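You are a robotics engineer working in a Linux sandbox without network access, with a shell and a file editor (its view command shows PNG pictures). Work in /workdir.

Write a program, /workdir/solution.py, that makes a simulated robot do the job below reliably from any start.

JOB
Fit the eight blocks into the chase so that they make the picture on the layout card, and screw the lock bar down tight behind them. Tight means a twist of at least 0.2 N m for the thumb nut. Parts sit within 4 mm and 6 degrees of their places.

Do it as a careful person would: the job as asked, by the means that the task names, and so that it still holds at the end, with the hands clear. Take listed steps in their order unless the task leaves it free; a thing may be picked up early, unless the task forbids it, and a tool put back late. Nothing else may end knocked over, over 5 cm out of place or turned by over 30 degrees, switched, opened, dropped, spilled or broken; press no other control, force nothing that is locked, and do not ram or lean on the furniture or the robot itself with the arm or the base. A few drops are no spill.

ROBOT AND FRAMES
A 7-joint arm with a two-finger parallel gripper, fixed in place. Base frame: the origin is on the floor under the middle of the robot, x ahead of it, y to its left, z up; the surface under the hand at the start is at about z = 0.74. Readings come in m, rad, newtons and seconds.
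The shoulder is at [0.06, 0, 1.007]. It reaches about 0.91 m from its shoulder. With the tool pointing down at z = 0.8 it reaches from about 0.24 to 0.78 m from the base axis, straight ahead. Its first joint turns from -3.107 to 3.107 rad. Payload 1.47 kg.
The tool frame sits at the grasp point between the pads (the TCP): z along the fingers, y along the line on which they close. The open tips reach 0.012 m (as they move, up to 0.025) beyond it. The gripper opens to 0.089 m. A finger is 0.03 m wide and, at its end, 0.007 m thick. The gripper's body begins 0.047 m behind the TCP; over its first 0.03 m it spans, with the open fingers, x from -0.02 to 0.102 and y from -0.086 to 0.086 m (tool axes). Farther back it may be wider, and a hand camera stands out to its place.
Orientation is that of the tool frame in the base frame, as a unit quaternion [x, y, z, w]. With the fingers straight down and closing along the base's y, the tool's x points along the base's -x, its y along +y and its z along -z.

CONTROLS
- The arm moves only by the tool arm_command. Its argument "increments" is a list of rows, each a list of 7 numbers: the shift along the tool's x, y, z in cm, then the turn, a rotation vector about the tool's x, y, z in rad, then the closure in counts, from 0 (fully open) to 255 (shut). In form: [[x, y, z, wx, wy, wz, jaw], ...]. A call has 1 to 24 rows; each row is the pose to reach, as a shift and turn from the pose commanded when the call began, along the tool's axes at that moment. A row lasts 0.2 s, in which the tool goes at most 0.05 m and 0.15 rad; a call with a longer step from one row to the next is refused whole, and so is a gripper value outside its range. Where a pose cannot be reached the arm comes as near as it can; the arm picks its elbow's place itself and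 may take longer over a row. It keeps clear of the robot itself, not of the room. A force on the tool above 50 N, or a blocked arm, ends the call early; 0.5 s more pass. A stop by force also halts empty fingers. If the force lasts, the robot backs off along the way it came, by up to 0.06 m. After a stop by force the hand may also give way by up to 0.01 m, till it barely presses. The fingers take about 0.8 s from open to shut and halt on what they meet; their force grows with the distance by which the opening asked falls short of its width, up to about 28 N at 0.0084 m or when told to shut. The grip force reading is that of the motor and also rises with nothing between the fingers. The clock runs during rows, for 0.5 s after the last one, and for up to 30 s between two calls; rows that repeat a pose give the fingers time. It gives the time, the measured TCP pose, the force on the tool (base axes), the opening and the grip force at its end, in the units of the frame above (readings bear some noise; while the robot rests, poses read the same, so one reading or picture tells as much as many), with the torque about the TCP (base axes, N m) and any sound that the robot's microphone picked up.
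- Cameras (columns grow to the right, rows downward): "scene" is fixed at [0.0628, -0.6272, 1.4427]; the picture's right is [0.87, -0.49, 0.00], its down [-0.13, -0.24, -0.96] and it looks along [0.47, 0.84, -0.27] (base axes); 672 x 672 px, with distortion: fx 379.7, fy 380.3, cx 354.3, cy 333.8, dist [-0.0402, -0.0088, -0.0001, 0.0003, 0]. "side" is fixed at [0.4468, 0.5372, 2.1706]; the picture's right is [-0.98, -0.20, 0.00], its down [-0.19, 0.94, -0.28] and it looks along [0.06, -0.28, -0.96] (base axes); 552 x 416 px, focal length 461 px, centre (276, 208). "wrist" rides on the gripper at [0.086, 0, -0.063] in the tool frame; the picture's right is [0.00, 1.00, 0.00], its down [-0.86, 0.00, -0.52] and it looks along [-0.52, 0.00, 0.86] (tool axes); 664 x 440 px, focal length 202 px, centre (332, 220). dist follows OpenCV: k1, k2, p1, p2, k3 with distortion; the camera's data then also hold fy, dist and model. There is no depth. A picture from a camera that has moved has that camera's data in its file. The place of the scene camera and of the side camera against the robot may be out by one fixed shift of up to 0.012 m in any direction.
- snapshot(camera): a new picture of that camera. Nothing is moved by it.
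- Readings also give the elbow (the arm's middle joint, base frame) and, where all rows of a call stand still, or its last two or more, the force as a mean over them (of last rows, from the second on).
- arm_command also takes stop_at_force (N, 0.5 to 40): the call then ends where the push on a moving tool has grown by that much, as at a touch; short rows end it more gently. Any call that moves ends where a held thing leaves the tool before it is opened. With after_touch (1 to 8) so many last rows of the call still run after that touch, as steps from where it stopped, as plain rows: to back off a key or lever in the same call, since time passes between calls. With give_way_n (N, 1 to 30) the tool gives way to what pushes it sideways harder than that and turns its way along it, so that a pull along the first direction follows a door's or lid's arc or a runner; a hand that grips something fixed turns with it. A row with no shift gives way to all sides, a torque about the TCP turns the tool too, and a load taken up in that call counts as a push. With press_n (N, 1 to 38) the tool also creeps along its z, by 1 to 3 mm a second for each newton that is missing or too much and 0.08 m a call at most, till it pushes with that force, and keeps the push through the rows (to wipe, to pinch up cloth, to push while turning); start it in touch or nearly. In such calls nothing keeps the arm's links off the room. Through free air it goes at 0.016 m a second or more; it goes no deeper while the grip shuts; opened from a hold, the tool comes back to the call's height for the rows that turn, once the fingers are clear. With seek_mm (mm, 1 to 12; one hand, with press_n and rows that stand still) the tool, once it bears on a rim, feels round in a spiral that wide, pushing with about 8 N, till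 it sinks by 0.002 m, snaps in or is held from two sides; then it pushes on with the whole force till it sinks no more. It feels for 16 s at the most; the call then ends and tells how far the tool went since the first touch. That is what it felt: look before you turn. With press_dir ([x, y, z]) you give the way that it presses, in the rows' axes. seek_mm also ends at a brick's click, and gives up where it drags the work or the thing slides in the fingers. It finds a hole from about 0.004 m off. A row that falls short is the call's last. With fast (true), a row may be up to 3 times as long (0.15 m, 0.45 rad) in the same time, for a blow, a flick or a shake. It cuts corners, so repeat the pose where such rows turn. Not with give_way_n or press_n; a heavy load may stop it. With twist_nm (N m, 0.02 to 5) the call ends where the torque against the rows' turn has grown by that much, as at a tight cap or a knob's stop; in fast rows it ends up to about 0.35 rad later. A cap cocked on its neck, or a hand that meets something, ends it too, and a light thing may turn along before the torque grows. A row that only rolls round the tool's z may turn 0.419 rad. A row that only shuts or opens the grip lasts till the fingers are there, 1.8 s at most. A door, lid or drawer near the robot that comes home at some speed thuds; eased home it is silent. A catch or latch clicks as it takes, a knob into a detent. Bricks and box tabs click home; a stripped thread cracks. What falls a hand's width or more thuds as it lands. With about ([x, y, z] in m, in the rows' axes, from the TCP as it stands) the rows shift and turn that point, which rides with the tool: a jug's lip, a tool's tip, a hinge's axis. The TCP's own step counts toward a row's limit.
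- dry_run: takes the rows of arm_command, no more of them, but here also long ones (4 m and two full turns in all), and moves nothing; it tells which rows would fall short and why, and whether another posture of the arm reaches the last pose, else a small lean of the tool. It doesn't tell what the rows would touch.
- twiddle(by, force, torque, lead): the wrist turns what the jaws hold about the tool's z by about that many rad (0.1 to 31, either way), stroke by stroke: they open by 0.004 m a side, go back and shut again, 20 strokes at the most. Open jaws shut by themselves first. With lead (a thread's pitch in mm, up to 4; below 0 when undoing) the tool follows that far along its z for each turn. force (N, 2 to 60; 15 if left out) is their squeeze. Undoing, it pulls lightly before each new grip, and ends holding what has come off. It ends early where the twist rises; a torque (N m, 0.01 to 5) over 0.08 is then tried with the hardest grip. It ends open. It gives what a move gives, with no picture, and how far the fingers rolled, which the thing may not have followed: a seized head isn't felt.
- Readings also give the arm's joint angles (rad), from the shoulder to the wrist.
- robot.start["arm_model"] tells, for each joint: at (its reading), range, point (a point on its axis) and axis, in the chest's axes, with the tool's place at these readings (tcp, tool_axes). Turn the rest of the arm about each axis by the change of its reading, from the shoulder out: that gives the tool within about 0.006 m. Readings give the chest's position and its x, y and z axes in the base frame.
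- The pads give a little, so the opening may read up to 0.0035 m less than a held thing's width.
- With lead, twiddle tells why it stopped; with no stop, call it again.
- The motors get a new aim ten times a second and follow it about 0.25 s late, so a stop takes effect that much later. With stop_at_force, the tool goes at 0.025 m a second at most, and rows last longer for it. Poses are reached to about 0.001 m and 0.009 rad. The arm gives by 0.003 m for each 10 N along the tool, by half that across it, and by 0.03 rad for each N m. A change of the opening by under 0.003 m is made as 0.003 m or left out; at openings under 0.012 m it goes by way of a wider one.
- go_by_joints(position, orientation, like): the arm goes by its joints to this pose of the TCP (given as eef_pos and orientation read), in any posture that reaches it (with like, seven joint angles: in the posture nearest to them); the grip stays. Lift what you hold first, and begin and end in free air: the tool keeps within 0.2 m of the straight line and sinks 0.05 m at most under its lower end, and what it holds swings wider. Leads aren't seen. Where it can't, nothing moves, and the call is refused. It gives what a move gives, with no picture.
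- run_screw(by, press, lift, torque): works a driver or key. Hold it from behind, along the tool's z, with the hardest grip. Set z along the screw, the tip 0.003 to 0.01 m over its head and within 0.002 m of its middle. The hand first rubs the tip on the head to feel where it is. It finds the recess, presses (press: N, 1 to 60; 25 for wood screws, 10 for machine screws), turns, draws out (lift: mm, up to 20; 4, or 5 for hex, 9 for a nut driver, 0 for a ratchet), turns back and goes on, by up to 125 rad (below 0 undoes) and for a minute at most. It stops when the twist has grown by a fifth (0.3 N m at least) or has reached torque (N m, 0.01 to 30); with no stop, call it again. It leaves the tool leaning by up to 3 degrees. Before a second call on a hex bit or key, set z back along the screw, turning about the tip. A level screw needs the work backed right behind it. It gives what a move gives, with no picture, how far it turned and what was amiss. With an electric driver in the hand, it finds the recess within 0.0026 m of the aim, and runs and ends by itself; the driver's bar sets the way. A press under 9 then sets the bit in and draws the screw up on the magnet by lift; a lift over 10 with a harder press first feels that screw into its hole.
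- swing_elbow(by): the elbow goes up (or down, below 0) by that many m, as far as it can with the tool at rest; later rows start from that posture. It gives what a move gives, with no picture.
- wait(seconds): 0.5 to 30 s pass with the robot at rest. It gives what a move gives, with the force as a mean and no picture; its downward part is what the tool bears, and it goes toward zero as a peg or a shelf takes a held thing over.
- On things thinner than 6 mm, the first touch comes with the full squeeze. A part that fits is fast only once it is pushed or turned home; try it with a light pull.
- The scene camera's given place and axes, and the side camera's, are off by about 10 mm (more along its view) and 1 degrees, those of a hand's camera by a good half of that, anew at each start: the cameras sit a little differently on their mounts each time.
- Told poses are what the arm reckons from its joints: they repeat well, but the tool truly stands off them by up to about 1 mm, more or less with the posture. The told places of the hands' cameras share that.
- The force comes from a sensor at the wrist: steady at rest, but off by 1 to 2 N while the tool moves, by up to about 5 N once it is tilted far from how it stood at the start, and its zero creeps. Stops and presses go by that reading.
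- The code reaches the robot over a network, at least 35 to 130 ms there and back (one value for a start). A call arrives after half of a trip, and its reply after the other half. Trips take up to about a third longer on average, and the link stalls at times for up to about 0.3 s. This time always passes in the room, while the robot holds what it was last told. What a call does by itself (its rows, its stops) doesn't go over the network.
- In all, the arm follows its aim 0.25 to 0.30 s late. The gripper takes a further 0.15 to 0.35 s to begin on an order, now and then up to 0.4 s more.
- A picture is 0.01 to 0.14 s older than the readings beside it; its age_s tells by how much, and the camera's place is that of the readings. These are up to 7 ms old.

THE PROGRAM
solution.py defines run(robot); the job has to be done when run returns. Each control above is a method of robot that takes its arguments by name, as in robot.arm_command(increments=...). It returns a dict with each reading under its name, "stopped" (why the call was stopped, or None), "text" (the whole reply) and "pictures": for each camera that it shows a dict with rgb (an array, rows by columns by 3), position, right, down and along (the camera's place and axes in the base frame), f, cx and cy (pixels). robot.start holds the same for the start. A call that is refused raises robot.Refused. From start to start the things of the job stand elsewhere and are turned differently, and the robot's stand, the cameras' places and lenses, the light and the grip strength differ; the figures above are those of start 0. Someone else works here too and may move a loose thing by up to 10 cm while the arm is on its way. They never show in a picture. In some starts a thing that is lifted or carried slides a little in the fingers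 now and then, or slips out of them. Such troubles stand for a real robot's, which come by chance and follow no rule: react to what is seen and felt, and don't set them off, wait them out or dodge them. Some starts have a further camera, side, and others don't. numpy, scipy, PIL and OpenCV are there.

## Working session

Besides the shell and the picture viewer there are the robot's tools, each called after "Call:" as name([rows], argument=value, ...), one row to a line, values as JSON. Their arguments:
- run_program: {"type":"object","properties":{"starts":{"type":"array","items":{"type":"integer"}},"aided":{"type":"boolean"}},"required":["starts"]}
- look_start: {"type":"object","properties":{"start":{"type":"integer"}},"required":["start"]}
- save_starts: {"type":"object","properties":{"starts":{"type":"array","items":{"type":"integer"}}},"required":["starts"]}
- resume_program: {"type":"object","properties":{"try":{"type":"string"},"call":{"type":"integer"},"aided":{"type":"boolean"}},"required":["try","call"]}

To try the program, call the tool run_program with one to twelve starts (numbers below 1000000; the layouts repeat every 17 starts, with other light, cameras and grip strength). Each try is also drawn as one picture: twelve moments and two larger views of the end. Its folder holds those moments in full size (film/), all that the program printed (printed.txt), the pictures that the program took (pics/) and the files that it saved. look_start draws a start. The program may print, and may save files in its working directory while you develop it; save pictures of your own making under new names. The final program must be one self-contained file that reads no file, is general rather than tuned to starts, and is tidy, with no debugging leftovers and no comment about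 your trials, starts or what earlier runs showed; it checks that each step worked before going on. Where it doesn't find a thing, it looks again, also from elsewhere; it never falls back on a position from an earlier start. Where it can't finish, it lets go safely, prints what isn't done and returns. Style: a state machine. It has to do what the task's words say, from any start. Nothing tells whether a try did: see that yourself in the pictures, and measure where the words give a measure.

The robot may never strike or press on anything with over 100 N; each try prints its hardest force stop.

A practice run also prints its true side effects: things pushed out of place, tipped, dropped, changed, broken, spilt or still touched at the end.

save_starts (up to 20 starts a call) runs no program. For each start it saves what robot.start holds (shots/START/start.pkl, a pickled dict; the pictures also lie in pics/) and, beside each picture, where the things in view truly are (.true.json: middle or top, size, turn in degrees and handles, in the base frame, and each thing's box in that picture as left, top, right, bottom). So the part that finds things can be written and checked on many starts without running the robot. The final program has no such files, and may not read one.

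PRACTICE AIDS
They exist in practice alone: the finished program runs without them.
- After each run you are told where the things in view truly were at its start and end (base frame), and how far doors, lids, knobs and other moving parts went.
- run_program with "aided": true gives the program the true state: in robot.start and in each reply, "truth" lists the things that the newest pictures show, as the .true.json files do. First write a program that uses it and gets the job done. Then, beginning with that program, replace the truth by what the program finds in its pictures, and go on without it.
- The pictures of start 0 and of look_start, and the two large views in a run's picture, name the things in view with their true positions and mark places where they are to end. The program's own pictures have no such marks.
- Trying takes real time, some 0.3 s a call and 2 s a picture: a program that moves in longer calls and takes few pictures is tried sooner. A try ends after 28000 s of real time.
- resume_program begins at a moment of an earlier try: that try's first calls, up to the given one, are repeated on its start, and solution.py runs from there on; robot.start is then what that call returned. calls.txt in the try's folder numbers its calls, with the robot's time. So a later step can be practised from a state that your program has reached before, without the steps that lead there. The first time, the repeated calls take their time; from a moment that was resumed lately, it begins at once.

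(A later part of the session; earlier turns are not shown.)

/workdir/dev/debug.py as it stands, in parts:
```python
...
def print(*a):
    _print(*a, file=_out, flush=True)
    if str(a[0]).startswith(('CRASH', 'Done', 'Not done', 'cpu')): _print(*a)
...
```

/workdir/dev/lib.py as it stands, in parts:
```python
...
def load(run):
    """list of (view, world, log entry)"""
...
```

Call:
resume_program(try="031_start305", call=640, aided=true)

```text
start 305: the program ran to its end; ended at 877 s after 1 calls; force stops 0; side effects: forme nut0 is still touched; picture: runs/034_start305/film.png
truly, at the start (base frame, m): hook block middle [0.526, 0.082, 0.752], turned 120.0 degrees; large square block middle [0.12, 0.481, 0.752], turned 56.0 degrees; zigzag block middle [0.525, 0.245, 0.752], turned 86.0 degrees; branch block middle [0.187, 0.369, 0.752], turned -2.0 degrees; long block middle [0.138, 0.591, 0.752], turned -101.0 degrees; corner block middle [0.278, 0.449, 0.752], turned -58.0 degrees; short block middle [0.439, 0.196, 0.752], turned -115.0 degrees; small square block middle [0.466, 0.139, 0.752], turned 68.0 degrees; lock bar middle [0.778, 0.115, 0.757], turned 159.0 degrees; thumb nut middle [0.005, 0.715, 0.751], turned -119.0 degrees; thumb nut middle [0.23, 0.645, 0.751], turned -119.0 degrees
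truly, at the end (base frame, m): hook block middle [0.374, 0.387, 0.762], turned -38.0 degrees; large square block middle [0.425, 0.347, 0.762], turned -38.0 degrees; zigzag block middle [0.358, 0.367, 0.762], turned -38.0 degrees; branch block middle [0.383, 0.314, 0.762], turned -38.0 degrees; long block middle [0.333, 0.337, 0.762], turned -38.0 degrees; corner block middle [0.377, 0.287, 0.762], turned -38.0 degrees; short block middle [0.307, 0.325, 0.762], turned -38.0 degrees; small square block middle [0.338, 0.301, 0.762], turned -38.0 degrees; lock bar middle [0.422, 0.408, 0.767], turned -38.0 degrees; thumb nut middle [0.39, 0.438, 0.774], turned 132.0 degrees; thumb nut middle [0.23, 0.645, 0.751], turned -119.0 degrees; layout card middle [0.508, 0.509, 0.873], turned -38.0 degrees
['clock: 877.0', 'eef_pos: [0.3902, 0.4381, 0.8033]', 'orientation: [0.886, -0.464, -0.002, 0.001]', 'force: [0.1, -0.3, 0.2]', 'moment: [0.02, -0.04, -0.04]', 'finger_gap: 0.0255', 'gripper_force: 22.9', 'stopped in row 6: the torque grew by the amount asked; the commanded pose is now the measured one']
[([0.39, 0.438, 0.774], 132.0), ([0.23, 0.645, 0.751], -119.0)]
```

Call:
resume_program(try="031_start305", call=650, aided=true)

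```text
start 305: the program ran to its end; ended at 892 s after 1 calls; force stops 0; side effects: forme nut0 is still touched; picture: runs/035_start305/film.png
truly, at the start (base frame, m): hook block middle [0.526, 0.082, 0.752], turned 120.0 degrees; large square block middle [0.12, 0.481, 0.752], turned 56.0 degrees; zigzag block middle [0.525, 0.245, 0.752], turned 86.0 degrees; branch block middle [0.187, 0.369, 0.752], turned -2.0 degrees; long block middle [0.138, 0.591, 0.752], turned -101.0 degrees; corner block middle [0.278, 0.449, 0.752], turned -58.0 degrees; short block middle [0.439, 0.196, 0.752], turned -115.0 degrees; small square block middle [0.466, 0.139, 0.752], turned 68.0 degrees; lock bar middle [0.778, 0.115, 0.757], turned 159.0 degrees; thumb nut middle [0.005, 0.715, 0.751], turned -119.0 degrees; thumb nut middle [0.23, 0.645, 0.751], turned -119.0 degrees
truly, at the end (base frame, m): hook block middle [0.374, 0.387, 0.762], turned -38.0 degrees; large square block middle [0.425, 0.347, 0.762], turned -38.0 degrees; zigzag block middle [0.358, 0.367, 0.762], turned -38.0 degrees; branch block middle [0.383, 0.314, 0.762], turned -38.0 degrees; long block middle [0.333, 0.337, 0.762], turned -38.0 degrees; corner block middle [0.377, 0.287, 0.762], turned -38.0 degrees; short block middle [0.307, 0.325, 0.762], turned -38.0 degrees; small square block middle [0.338, 0.301, 0.762], turned -38.0 degrees; lock bar middle [0.422, 0.408, 0.767], turned -38.0 degrees; thumb nut middle [0.39, 0.438, 0.773], turned 122.0 degrees; thumb nut middle [0.23, 0.645, 0.751], turned -119.0 degrees; layout card middle [0.508, 0.509, 0.873], turned -38.0 degrees
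['clock: 891.9', 'eef_pos: [0.3898, 0.4384, 0.8029]', 'orientation: [0.925, -0.379, -0.001, 0.001]', 'force: [0.0, -0.1, 0.3]', 'moment: [0.04, 0.02, -0.1]', 'finger_gap: 0.0252', 'gripper_force: 22.9', 'stopped in row 11: the torque grew by the amount asked; the commanded pose is now the measured one']
[([0.39, 0.438, 0.773], 122.0), ([0.23, 0.645, 0.751], -119.0)]
```

Call:
resume_program(try="031_start305", call=655, aided=true)

```text
start 305: the program ran to its end; ended at 901 s after 1 calls; force stops 0; side effects: forme nut0 is still touched; picture: runs/036_start305/film.png
truly, at the start (base frame, m): hook block middle [0.526, 0.082, 0.752], turned 120.0 degrees; large square block middle [0.12, 0.481, 0.752], turned 56.0 degrees; zigzag block middle [0.525, 0.245, 0.752], turned 86.0 degrees; branch block middle [0.187, 0.369, 0.752], turned -2.0 degrees; long block middle [0.138, 0.591, 0.752], turned -101.0 degrees; corner block middle [0.278, 0.449, 0.752], turned -58.0 degrees; short block middle [0.439, 0.196, 0.752], turned -115.0 degrees; small square block middle [0.466, 0.139, 0.752], turned 68.0 degrees; lock bar middle [0.778, 0.115, 0.757], turned 159.0 degrees; thumb nut middle [0.005, 0.715, 0.751], turned -119.0 degrees; thumb nut middle [0.23, 0.645, 0.751], turned -119.0 degrees
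truly, at the end (base frame, m): hook block middle [0.374, 0.387, 0.762], turned -38.0 degrees; large square block middle [0.425, 0.347, 0.762], turned -38.0 degrees; zigzag block middle [0.358, 0.367, 0.762], turned -38.0 degrees; branch block middle [0.383, 0.314, 0.762], turned -38.0 degrees; long block middle [0.333, 0.337, 0.762], turned -38.0 degrees; corner block middle [0.377, 0.287, 0.762], turned -38.0 degrees; short block middle [0.307, 0.325, 0.762], turned -38.0 degrees; small square block middle [0.338, 0.301, 0.762], turned -38.0 degrees; lock bar middle [0.422, 0.408, 0.767], turned -38.0 degrees; thumb nut middle [0.39, 0.438, 0.773], turned 121.0 degrees; thumb nut middle [0.23, 0.645, 0.751], turned -119.0 degrees; layout card middle [0.508, 0.509, 0.873], turned -38.0 degrees
['clock: 901.0', 'eef_pos: [0.3904, 0.4377, 0.8029]', 'orientation: [0.878, -0.479, -0.002, -0.001]', 'force: [0.0, -0.2, 0.4]', 'moment: [0.02, 0.01, 0.16]', 'finger_gap: 0.0259', 'gripper_force: 22.9']
[([0.39, 0.438, 0.773], 121.0), ([0.23, 0.645, 0.751], -119.0)]
```

Call:
resume_program(try="031_start305", call=657, aided=true)

```text
start 305: the program ran to its end; ended at 903 s after 1 calls; force stops 0; side effects: none; picture: runs/037_start305/film.png
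truly, at the start (base frame, m): hook block middle [0.526, 0.082, 0.752], turned 120.0 degrees; large square block middle [0.12, 0.481, 0.752], turned 56.0 degrees; zigzag block middle [0.525, 0.245, 0.752], turned 86.0 degrees; branch block middle [0.187, 0.369, 0.752], turned -2.0 degrees; long block middle [0.138, 0.591, 0.752], turned -101.0 degrees; corner block middle [0.278, 0.449, 0.752], turned -58.0 degrees; short block middle [0.439, 0.196, 0.752], turned -115.0 degrees; small square block middle [0.466, 0.139, 0.752], turned 68.0 degrees; lock bar middle [0.778, 0.115, 0.757], turned 159.0 degrees; thumb nut middle [0.005, 0.715, 0.751], turned -119.0 degrees; thumb nut middle [0.23, 0.645, 0.751], turned -119.0 degrees
truly, at the end (base frame, m): hook block middle [0.374, 0.387, 0.762], turned -38.0 degrees; large square block middle [0.425, 0.347, 0.762], turned -38.0 degrees; zigzag block middle [0.358, 0.367, 0.762], turned -38.0 degrees; branch block middle [0.383, 0.314, 0.762], turned -38.0 degrees; long block middle [0.333, 0.337, 0.762], turned -38.0 degrees; corner block middle [0.377, 0.287, 0.762], turned -38.0 degrees; short block middle [0.307, 0.325, 0.762], turned -38.0 degrees; small square block middle [0.338, 0.301, 0.762], turned -38.0 degrees; lock bar middle [0.422, 0.408, 0.767], turned -38.0 degrees; thumb nut middle [0.39, 0.438, 0.773], turned 121.0 degrees; thumb nut middle [0.23, 0.645, 0.751], turned -119.0 degrees; layout card middle [0.508, 0.509, 0.873], turned -38.0 degrees
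['clock: 903.1', 'eef_pos: [0.3901, 0.4375, 0.8104]', 'orientation: [0.877, -0.48, -0.002, -0.001]', 'force: [0.1, -0.3, 0.1]', 'moment: [0.05, 0.02, -0.02]', 'finger_gap: 0.0311', 'gripper_force: 0.0']
[([0.39, 0.438, 0.773], 121.0), ([0.23, 0.645, 0.751], -119.0)]
```

Call:
resume_program(try="031_start305", call=658, aided=true)

```text
start 305: the program ran to its end; ended at 909 s after 1 calls; force stops 0; side effects: none; picture: runs/038_start305/film.png
truly, at the start (base frame, m): hook block middle [0.526, 0.082, 0.752], turned 120.0 degrees; large square block middle [0.12, 0.481, 0.752], turned 56.0 degrees; zigzag block middle [0.525, 0.245, 0.752], turned 86.0 degrees; branch block middle [0.187, 0.369, 0.752], turned -2.0 degrees; long block middle [0.138, 0.591, 0.752], turned -101.0 degrees; corner block middle [0.278, 0.449, 0.752], turned -58.0 degrees; short block middle [0.439, 0.196, 0.752], turned -115.0 degrees; small square block middle [0.466, 0.139, 0.752], turned 68.0 degrees; lock bar middle [0.778, 0.115, 0.757], turned 159.0 degrees; thumb nut middle [0.005, 0.715, 0.751], turned -119.0 degrees; thumb nut middle [0.23, 0.645, 0.751], turned -119.0 degrees
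truly, at the end (base frame, m): hook block middle [0.374, 0.387, 0.762], turned -38.0 degrees; large square block middle [0.425, 0.347, 0.762], turned -38.0 degrees; zigzag block middle [0.358, 0.367, 0.762], turned -38.0 degrees; branch block middle [0.383, 0.314, 0.762], turned -38.0 degrees; long block middle [0.333, 0.337, 0.762], turned -38.0 degrees; corner block middle [0.377, 0.287, 0.762], turned -38.0 degrees; lock bar middle [0.422, 0.408, 0.767], turned -38.0 degrees; thumb nut middle [0.39, 0.438, 0.773], turned 121.0 degrees; thumb nut middle [0.23, 0.645, 0.751], turned -119.0 degrees; layout card middle [0.508, 0.509, 0.873], turned -38.0 degrees
['clock: 908.6', 'eef_pos: [0.2067, 0.5594, 0.8179]', 'orientation: [0.751, 0.66, 0.0, 0.001]', 'force: [0.0, 0.1, 0.1]', 'moment: [0.01, 0.0, -0.02]', 'finger_gap: 0.0311', 'gripper_force: 0.0']
[([0.39, 0.438, 0.773], 121.0), ([0.23, 0.645, 0.751], -119.0)]
```

Call:
resume_program(try="031_start305", call=691, aided=true)

```text
start 305: the program ran to its end; ended at 947 s after 1 calls; force stops 0; side effects: forme nut1 is still touched; picture: runs/039_start305/film.png
truly, at the start (base frame, m): hook block middle [0.526, 0.082, 0.752], turned 120.0 degrees; large square block middle [0.12, 0.481, 0.752], turned 56.0 degrees; zigzag block middle [0.525, 0.245, 0.752], turned 86.0 degrees; branch block middle [0.187, 0.369, 0.752], turned -2.0 degrees; long block middle [0.138, 0.591, 0.752], turned -101.0 degrees; corner block middle [0.278, 0.449, 0.752], turned -58.0 degrees; short block middle [0.439, 0.196, 0.752], turned -115.0 degrees; small square block middle [0.466, 0.139, 0.752], turned 68.0 degrees; lock bar middle [0.778, 0.115, 0.757], turned 159.0 degrees; thumb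 nut middle [0.005, 0.715, 0.751], turned -119.0 degrees; thumb nut middle [0.23, 0.645, 0.751], turned -119.0 degrees
truly, at the end (base frame, m): hook block middle [0.374, 0.387, 0.762], turned -38.0 degrees; large square block middle [0.425, 0.347, 0.762], turned -38.0 degrees; zigzag block middle [0.358, 0.367, 0.762], turned -38.0 degrees; branch block middle [0.383, 0.314, 0.762], turned -38.0 degrees; long block middle [0.333, 0.337, 0.762], turned -38.0 degrees; corner block middle [0.377, 0.287, 0.762], turned -38.0 degrees; short block middle [0.307, 0.325, 0.762], turned -38.0 degrees; small square block middle [0.338, 0.301, 0.762], turned -38.0 degrees; lock bar middle [0.422, 0.408, 0.767], turned -38.0 degrees; thumb nut middle [0.39, 0.438, 0.773], turned 121.0 degrees; thumb nut middle [0.46, 0.383, 0.779], turned 118.0 degrees; layout card middle [0.508, 0.509, 0.873], turned -38.0 degrees
['clock: 947.3', 'eef_pos: [0.4594, 0.3837, 0.8014]', 'orientation: [0.93, -0.366, -0.006, -0.001]', 'force: [-0.5, -0.7, 1.0]', 'moment: [0.02, 0.03, -0.02]', 'finger_gap: 0.0252', 'gripper_force: 22.9', "stopped in row 7: the force on the tool changed by as much as was asked; the commanded pose now lies on the row's line, as far along as the tool got"]
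[([0.39, 0.438, 0.773], 121.0), ([0.46, 0.383, 0.779], 118.0)]
```

```bash
cd /workdir && python3 - <<'E'
import glob,json,numpy as np
F=sorted(glob.glob('runs/031_start305/pics/*_wrist.json'),key=lambda f:int(f.split('/')[-1].split('_')[0]))
for f in F[-16:]:
    print(f.split('/')[-1],np.round(json.load(open(f))['position'],3),end=' | ')
E
```

```text
529_wrist.json [0.004 0.697 0.837] | 531_wrist.json [0.004 0.697 0.837] | 533_wrist.json [0.004 0.697 0.837] | 539_wrist.json [0.455 0.382 0.895] | 715_wrist.json [0.241 0.73  0.881] | 719_wrist.json [0.241 0.731 0.837] | 721_wrist.json [0.241 0.731 0.837] | 723_wrist.json [0.241 0.731 0.837] | 726_wrist.json [0.241 0.731 0.837] | 728_wrist.json [0.241 0.731 0.837] | 730_wrist.json [0.241 0.731 0.837] | 736_wrist.json [0.522 0.326 0.893] | 739_wrist.json [0.522 0.326 0.893] | 910_wrist.json [0.446 0.315 0.891] | 912_wrist.json [0.446 0.315 0.891] | 914_wrist.json [0.446 0.315 0.891] | 
```

Call:
resume_program(try="031_start305", call=826, aided=true)

```text
start 305: the program ran to its end; ended at 1131 s after 1 calls; force stops 0; side effects: forme nut1 is still touched; picture: runs/040_start305/film.png
truly, at the start (base frame, m): hook block middle [0.526, 0.082, 0.752], turned 120.0 degrees; large square block middle [0.12, 0.481, 0.752], turned 56.0 degrees; zigzag block middle [0.525, 0.245, 0.752], turned 86.0 degrees; branch block middle [0.187, 0.369, 0.752], turned -2.0 degrees; long block middle [0.138, 0.591, 0.752], turned -101.0 degrees; corner block middle [0.278, 0.449, 0.752], turned -58.0 degrees; short block middle [0.439, 0.196, 0.752], turned -115.0 degrees; small square block middle [0.466, 0.139, 0.752], turned 68.0 degrees; lock bar middle [0.778, 0.115, 0.757], turned 159.0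 degrees; thumb nut middle [0.005, 0.715, 0.751], turned -119.0 degrees; thumb nut middle [0.23, 0.645, 0.751], turned -119.0 degrees
truly, at the end (base frame, m): hook block middle [0.374, 0.387, 0.762], turned -38.0 degrees; large square block middle [0.425, 0.347, 0.762], turned -38.0 degrees; zigzag block middle [0.358, 0.367, 0.762], turned -38.0 degrees; branch block middle [0.383, 0.314, 0.762], turned -38.0 degrees; long block middle [0.333, 0.337, 0.762], turned -38.0 degrees; corner block middle [0.377, 0.287, 0.762], turned -38.0 degrees; short block middle [0.307, 0.325, 0.762], turned -38.0 degrees; small square block middle [0.338, 0.301, 0.762], turned -38.0 degrees; lock bar middle [0.422, 0.408, 0.767], turned -38.0 degrees; thumb nut middle [0.39, 0.438, 0.773], turned 121.0 degrees; thumb nut middle [0.46, 0.383, 0.773], turned 119.0 degrees; layout card middle [0.508, 0.509, 0.873], turned -38.0 degrees
['clock: 1131.4', 'eef_pos: [0.4594, 0.3838, 0.8029]', 'orientation: [0.75, -0.662, 0.0, -0.001]', 'force: [0.4, 0.0, 0.0]', 'moment: [0.07, -0.09, 0.12]', 'finger_gap: 0.0255', 'gripper_force: 22.9']
[([0.39, 0.438, 0.773], 121.0), ([0.46, 0.383, 0.773], 119.0)]
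```

```bash
cd /workdir && cat src/*.py > solution.py && wc -l src/*.py && ls dev && cat dev/peek.py && cat dev/gauge.py
```

```text
   104 src/10_head.py
   468 src/20_things.py
   301 src/30_view.py
   249 src/40_world.py
   160 src/45_tumble.py
   182 src/50_arm.py
   267 src/60_plan.py
   544 src/70_job.py
  2275 total
base.py
brief.sh
cal_17.pkl
cal_19.pkl
cal_20.pkl
cal_22.pkl
cal_23.pkl
cal_24.pkl
cal_25.pkl
cal_26.pkl
cal_28.pkl
cal_29.pkl
cal_30.pkl
cal_31.pkl
cal_32.pkl
debug.py
drop.py
drop2.py
drop3.py
e.py
e1.py
e2.py
e3.py
e4.py
e40.py
e41.py
e42.py
e43.py
e44.py
e45.py
e46.py
e50.py
e51.py
e52.py
ed.py
edgepts.npy
fake.py
fin.py
final_v19.py
final_v20.py
fitchase.py
fitpic.py
fitpic2.py
fitpic3.py
g1.pkl
gauge.py
geo.py
lib.py
m2.py
m3.py
m4.py
m5.py
m6.py
miss.py
mk.sh
mont.py
mos.npy
o1.txt
o2.txt
peek.py
poses1.pkl
res.py
sheet.py
src_v16
src_v17
src_v18
src_v19
src_v20
sum.sh
sw.py
t1.py
t10.py
t11.py
t12.py
t13.py
t14.py
t15.py
t16.py
t2.py
t20.py
t21.py
t22.py
t23.py
t24.py
t3.py
t30.py
t31.py
t32.py
t4.py
t5.py
t6.py
t7.py
t8.py
t9.py
tr.py
x1.py
x2.py
x3.py
def run(robot):
    s = robot.start
    print([l for l in s["text"].splitlines() if not l.startswith(("chest", "elbow", "joint", "truth"))])
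    print([(t["centre"], t["yaw"]) for t in robot.snapshot(camera="wrist")["truth"] if "nut" in t["name"]])

# ---- practice: measure the twist that each seated nut holds
def run(robot):
    robot.start["pictures"] = robot.snapshot(camera="wrist")["pictures"]
    arm = Arm(robot)
    def nuts():
        return [t for t in robot.snapshot(camera="wrist")["truth"] if "nut" in t["name"]]
    truth = robot.snapshot(camera="wrist")["truth"]
    yaw = np.radians(next(t["yaw"] for t in truth if t["name"] == "lock bar"))
    for nut in nuts():
        c = np.array(nut["centre"])
        print("NUT", nut)
        tool = tips_at([c[0], c[1], 0.778], yaw - 0.25, NUT_WIDTH)
        arm.open_to(NUT_WIDTH + 8 * MM)
        back = shift(*(-0.06 * direction(yaw + np.pi / 2)))
        arm.line(at_height(back @ tool, arm.aim[2, 3])); arm.line(raised(back @ tool, 0.04))
        arm.line(raised(tool, 0.04)); arm.feel(tool, 4.0); arm.settle(tool)
        m0 = robot.wait(seconds=1)["moment"][2]
        arm.open_to(0)
        out = []
        for k in range(16):
            m = robot.wait(seconds=0.5)["moment"][2] - m0
            t = min(nuts(), key=lambda t: np.linalg.norm(np.array(t["centre"]) - c))
            out.append("%.2f Nm hand %.1f nut %.1f" % (m, np.degrees(yaw_of(arm.tool @ DOWN)), t["yaw"]))
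            if abs(m) > 0.36: break
            arm.roll(0.03, 0.04)
        print("; ".join(out))
        arm.open_to(NUT_WIDTH + 8 * MM); arm.line(raised(arm.aim, 0.04))
```

```bash
cd /workdir && cat src/10_head.py src/50_arm.py
```

```text
"""Fit eight printing blocks into a chase and screw the lock bar down behind them.

Lengths are in metres and poses are 4 x 4 matrices. The chase frame has its origin on the
floor of the chase, at the middle of the closed end; y runs to the open end and z up.
"""
import itertools
from dataclasses import dataclass, replace
from functools import cached_property, lru_cache

import cv2
import numpy as np
from scipy.ndimage import gaussian_filter1d
from scipy.spatial import cKDTree
from scipy.spatial.transform import Rotation

MM = 0.001


class Trouble(Exception):
    """A step did not go as meant; the state machine looks again and goes on from there."""


# --------------------------------------------------------------------------- poses

def shift(x=0.0, y=0.0, z=0.0, yaw=0.0):
    c, s = np.cos(yaw), np.sin(yaw)
    return np.array([[c, -s, 0, x], [s, c, 0, y], [0, 0, 1, z], [0, 0, 0, 1.0]])


def rigid(axes, origin):
    pose = np.eye(4)
    pose[:3, :3], pose[:3, 3] = axes, origin
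    return pose


def nudge(six):
    """The pose made of a shift and a rotation vector."""
    return rigid(cv2.Rodrigues(np.array(six[3:6], float))[0], six[:3])


def six_of(pose):
    return np.r_[pose[:3, 3], Rotation.from_matrix(pose[:3, :3]).as_rotvec()]


def inverse(pose):
    return rigid(pose[:3, :3].T, -pose[:3, :3].T @ pose[:3, 3])


def carry(pose, points):
    return np.asarray(points) @ pose[:3, :3].T + pose[:3, 3]


def yaw_of(pose):
    return np.arctan2(pose[1, 0], pose[0, 0])


def tilt_of(pose):
    return np.arccos(np.clip(pose[2, 2], -1, 1))


def wrap(angle):
    return (angle + np.pi) % (2 * np.pi) - np.pi


def direction(angle):
    return np.stack([np.cos(angle), np.sin(angle)], -1)


def between(a, b, share):
    """The pose a share of the straight way from a to b."""
    return a @ nudge(share * six_of(inverse(a) @ b))


def raised(pose, by):
    return shift(z=by) @ pose


def at_height(pose, z):
    return raised(pose, z - pose[2, 3])


def apart(a, b):
    """Level distance between two poses."""
    return np.linalg.norm(a[:2, 3] - b[:2, 3])


def box_edges(box, spacing):
    """Points along the twelve edges of a box."""
    points = []
    for axis in range(3):
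        spans = list(box)
        spans[axis] = np.linspace(*box[axis], int((box[axis, 1] - box[axis, 0]) / spacing) + 2)
        points.append(np.stack(np.meshgrid(*spans), -1).reshape(-1, 3))
    return np.vstack(points)


def box_distance(points, boxes):
    """Distance of each point from each box ((x0, x1), (y0, y1), ...); below 0 inside it."""
    out = np.maximum(boxes[..., 0] - points[:, None], points[:, None] - boxes[..., 1])
    return np.linalg.norm(np.maximum(out, 0), axis=-1) + np.minimum(out.max(-1), 0)


def mm_boxes(*boxes):
    return np.array(boxes, float) * MM


# --------------------------------------------------------------------------- the arm

class Chain:
    """The arm's kinematics, for postures that keep the elbow over the line to the hand."""

    def __init__(self, start):
        model = start["arm_model"]
        chest = rigid(np.array(start["chest axes"]).T, start["chest position"])
        self.at = np.array(model["at"])
        self.range = np.array(model["range"])
        self.points = carry(chest, model["point"])
        self.axes = np.array(model["axis"]) @ chest[:3, :3].T
        self.axes /= np.linalg.norm(self.axes, axis=1, keepdims=True)
        axes = Rotation.from_matrix(np.array(model["tool_axes"]).T).as_matrix()
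        self.tool = chest @ rigid(axes, model["tcp"])
        self.shoulder = self.points[1]

    def polar(self, pose):
        """A tool pose as distance, bearing, height, twist of the wrist and two angles of lean."""
        x, y = pose[:2, 3] - self.shoulder[:2]
        upright = shift(yaw=-np.arctan2(y, x)) @ pose @ DOWN
        lean = np.cross([0, 0, 1], upright[:3, 2]) / np.sinc(tilt_of(upright) / np.pi)
        twist = yaw_of(nudge([0, 0, 0, *-lean]) @ upright)
        return np.array([np.hypot(x, y), np.arctan2(y, x), pose[2, 3], twist, *lean[:2]])

    def posed(self, polar):
        distance, bearing, height, twist, *lean = polar
        return (shift(*self.shoulder[:2], 0, bearing) @ nudge([distance, 0, height, *lean, 0])
                @ shift(yaw=twist) @ DOWN)

    def sweep(self, start, goal, step):
        """Poses, a row apart, on the way round the shoulder between two polar poses."""
        way = np.abs(goal - start)
        length = np.linalg.norm([way[0], way[1] * max(start[0], goal[0]), way[2]])
        turn = abs((goal - start)[[1, 3]].sum()) + np.linalg.norm(way[4:]) + 0.5 * way[1]
        count = int(max(length / step, turn / 0.12)) + 1
        return [self.posed(start + (goal - start) * (row + 1) / count) for row in range(count)]

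    def forward(self, joints):
        """The tool pose and the point and axis of each joint."""
        turns = Rotation.from_rotvec(self.axes * (joints - self.at)[:, None]).as_matrix()
        link, points, axes = np.eye(4), [], []
        for turn, point, axis in zip(turns, self.points, self.axes):
            points.append(link[:3, :3] @ point + link[:3, 3])
            axes.append(link[:3, :3] @ axis)
            link = link @ rigid(turn, point - turn @ point)
        return link @ self.tool, np.array(points), np.array(axes)

    def solve(self, pose):
        """Joint angles that reach a pose with ease and keep the wrist off the table, or None."""
        _, bearing, _, twist, _, _ = self.polar(pose)
        joints = np.array([bearing, 0.3, 0, 1.9, 0, 0.95, -twist])
        for _ in range(25):
            tool, points, axes = self.forward(joints)
            turn = cv2.Rodrigues(pose[:3, :3] @ tool[:3, :3].T)[0].ravel()
            error = np.r_[pose[:3, 3] - tool[:3, 3], 0.3 * turn]
            if np.abs(error).max() < 1e-4:
                joints[6] = wrap(joints[6])
                room = np.minimum(joints - self.range[:, 0], self.range[:, 1] - joints)
                easy = room.min() > 0.1 and room[6] > 0.3 and joints[3] > 0.72
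                return joints if easy and points[3:, 2].min() > TABLE + 0.115 else None
            slopes = np.vstack([np.cross(axes, tool[:3, 3] - points).T, 0.3 * axes.T])
            slopes[:, 2] = 0
            step = slopes.T @ np.linalg.solve(slopes @ slopes.T + 1e-5 * np.eye(6), error)
            joints = joints + step * min(1, 0.4 / np.abs(step).max())
        return None


JAW_GAPS = np.array([0, 7.9, 16.1, 22.8, 32.9, 43.9, 54.0, 67.9, 78.0, 88.8]) * MM
JAW_COUNTS = np.array([255, 230, 210, 190, 160, 130, 100, 60, 30, 0])


class Arm:
    """Moves in base-frame poses, on top of the robot's relative rows."""

    def __init__(self, robot):
        self.robot = robot
        self.chain = Chain(robot.start)
        self.note(robot.start)
        self.aim, self.idle = self.tool, self.force
        self.camera = carry(inverse(self.tool), robot.start["pictures"]["wrist"]["position"])
        self.jaw = int(np.interp(self.gap, JAW_GAPS, JAW_COUNTS))

    def note(self, reply):
        self.reply = reply
        self.tool = rigid(Rotation.from_quat(reply["orientation"]).as_matrix(), reply["eef_pos"])
        self.gap = reply["finger_gap"]
        self.joints = np.array(reply["joint angles"])
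        self.force = np.array(reply["force"])

    def follow(self, poses, **options):
        """Go through poses, a row each. Tells whether the last one was reached."""
        for first in range(0, len(poses), 24):
            batch = np.array([self.aim] + list(poses[first:first + 24]))
            rows = [np.r_[six_of(inverse(self.aim) @ pose) * [100, 100, 100, 1, 1, 1]].tolist()
                    + [self.jaw] for pose in batch[1:]]
            self.note(self.robot.arm_command(increments=rows, **options))
            miss = six_of(inverse(self.tool) @ batch[-1]) * [1, 1, 1, 0.1, 0.1, 0.1]
            if self.reply["stopped"] or np.abs(miss).max() > 6 * MM:
                self.aim = self.tool
                return False
            free = np.abs(self.force * [1, 1, 0.6]).max() < 1.5
            self.aim = between(batch[-1], self.tool, 0.2 * free)
        return True

    def way_to(self, goal, step=0.02):
        """Poses, a row apart, on the straight way to a goal."""
        way = six_of(inverse(self.aim) @ goal)
        count = int(max(np.linalg.norm(way[:3]) / step, np.linalg.norm(way[3:]) / 0.12)) + 1
        return [between(self.aim, goal, (row + 1) / count) for row in range(count)]

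    def line(self, goal, step=0.02, **options):
        return self.follow(self.way_to(goal, step), **options)

    def feel(self, goal, force=3.0, step=2 * MM):
        """Move slowly toward a goal. Tells whether something was met on the way."""
        return not self.line(goal, step, stop_at_force=force)

    def seek(self):
        """Press down lightly and feel round in a small spiral till the tool sinks."""
        self.follow([self.aim] * 2, press_n=8, seek_mm=3)
        self.aim = self.tool
        self.relax()

    def relax(self):
        """Give way till no level push is left: parts that are let go under load spring apart."""
        for _ in range(6):
            push = (self.force - self.idle)[:2]
            if np.linalg.norm(push) < 0.8:
                return
            self.follow([shift(*np.clip(0.5 * push, -2, 2) * MM) @ self.aim])

    def settle(self, goal, tolerance=0.45 * MM):
        """Go to a goal in free air and trim away what the motors' steps leave over."""
        self.line(goal, 0.01)
        self.idle = self.force
        for _ in range(5):
            miss = six_of(inverse(self.tool) @ goal)
            if np.abs(miss * [1, 1, 0.6, 0.06, 0.06, 0.08]).max() < tolerance:
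                return
            aim = self.aim @ nudge(0.7 * miss)
            self.follow([aim])
            self.aim = aim

    def roll(self, angle, step, **options):
        """Turn about the tool's z. Tells whether the turn went all the way."""
        count = int(abs(angle) / step) + 1
        return self.follow([self.aim @ shift(yaw=angle * (row + 1) / count)
                            for row in range(count)], **options)

    def open_to(self, gap):
        self.jaw = int(round(np.interp(gap, JAW_GAPS, JAW_COUNTS)))
        self.work_fingers()

    def work_fingers(self):
        self.note(self.robot.arm_command(increments=[[0, 0, 0, 0, 0, 0, self.jaw]]))

    def raise_elbow(self):
        """Undo the elbow's drift to one side: the arm's small errors depend on its posture."""
        if abs(self.joints[2]) > 0.7:
            self.note(self.robot.swing_elbow(by=0.3))

    def jump(self, goal):
        """Go by the joints to a goal in free air, ending with the elbow up."""
        joints = self.chain.solve(goal)
        self.note(self.robot.go_by_joints(
            position=goal[:3, 3].tolist(), like=joints.tolist(),
            orientation=Rotation.from_matrix(goal[:3, :3]).as_quat().tolist()))
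        self.aim = self.tool if self.reply["stopped"] else goal
        return not self.reply["stopped"]

    def snapshot(self, eye):
        """A view of the hand camera, taken once the arm is at rest."""
        for _ in range(3):
            view = View(self.robot.snapshot(camera="wrist")["pictures"]["wrist"],
                        self.tool, self.gap, eye)
            if np.linalg.norm(view.told[:3, 3] - carry(self.tool, self.camera)) < 0.4 * MM:
                break
            self.note(self.robot.wait(seconds=0.5))
        return view
```

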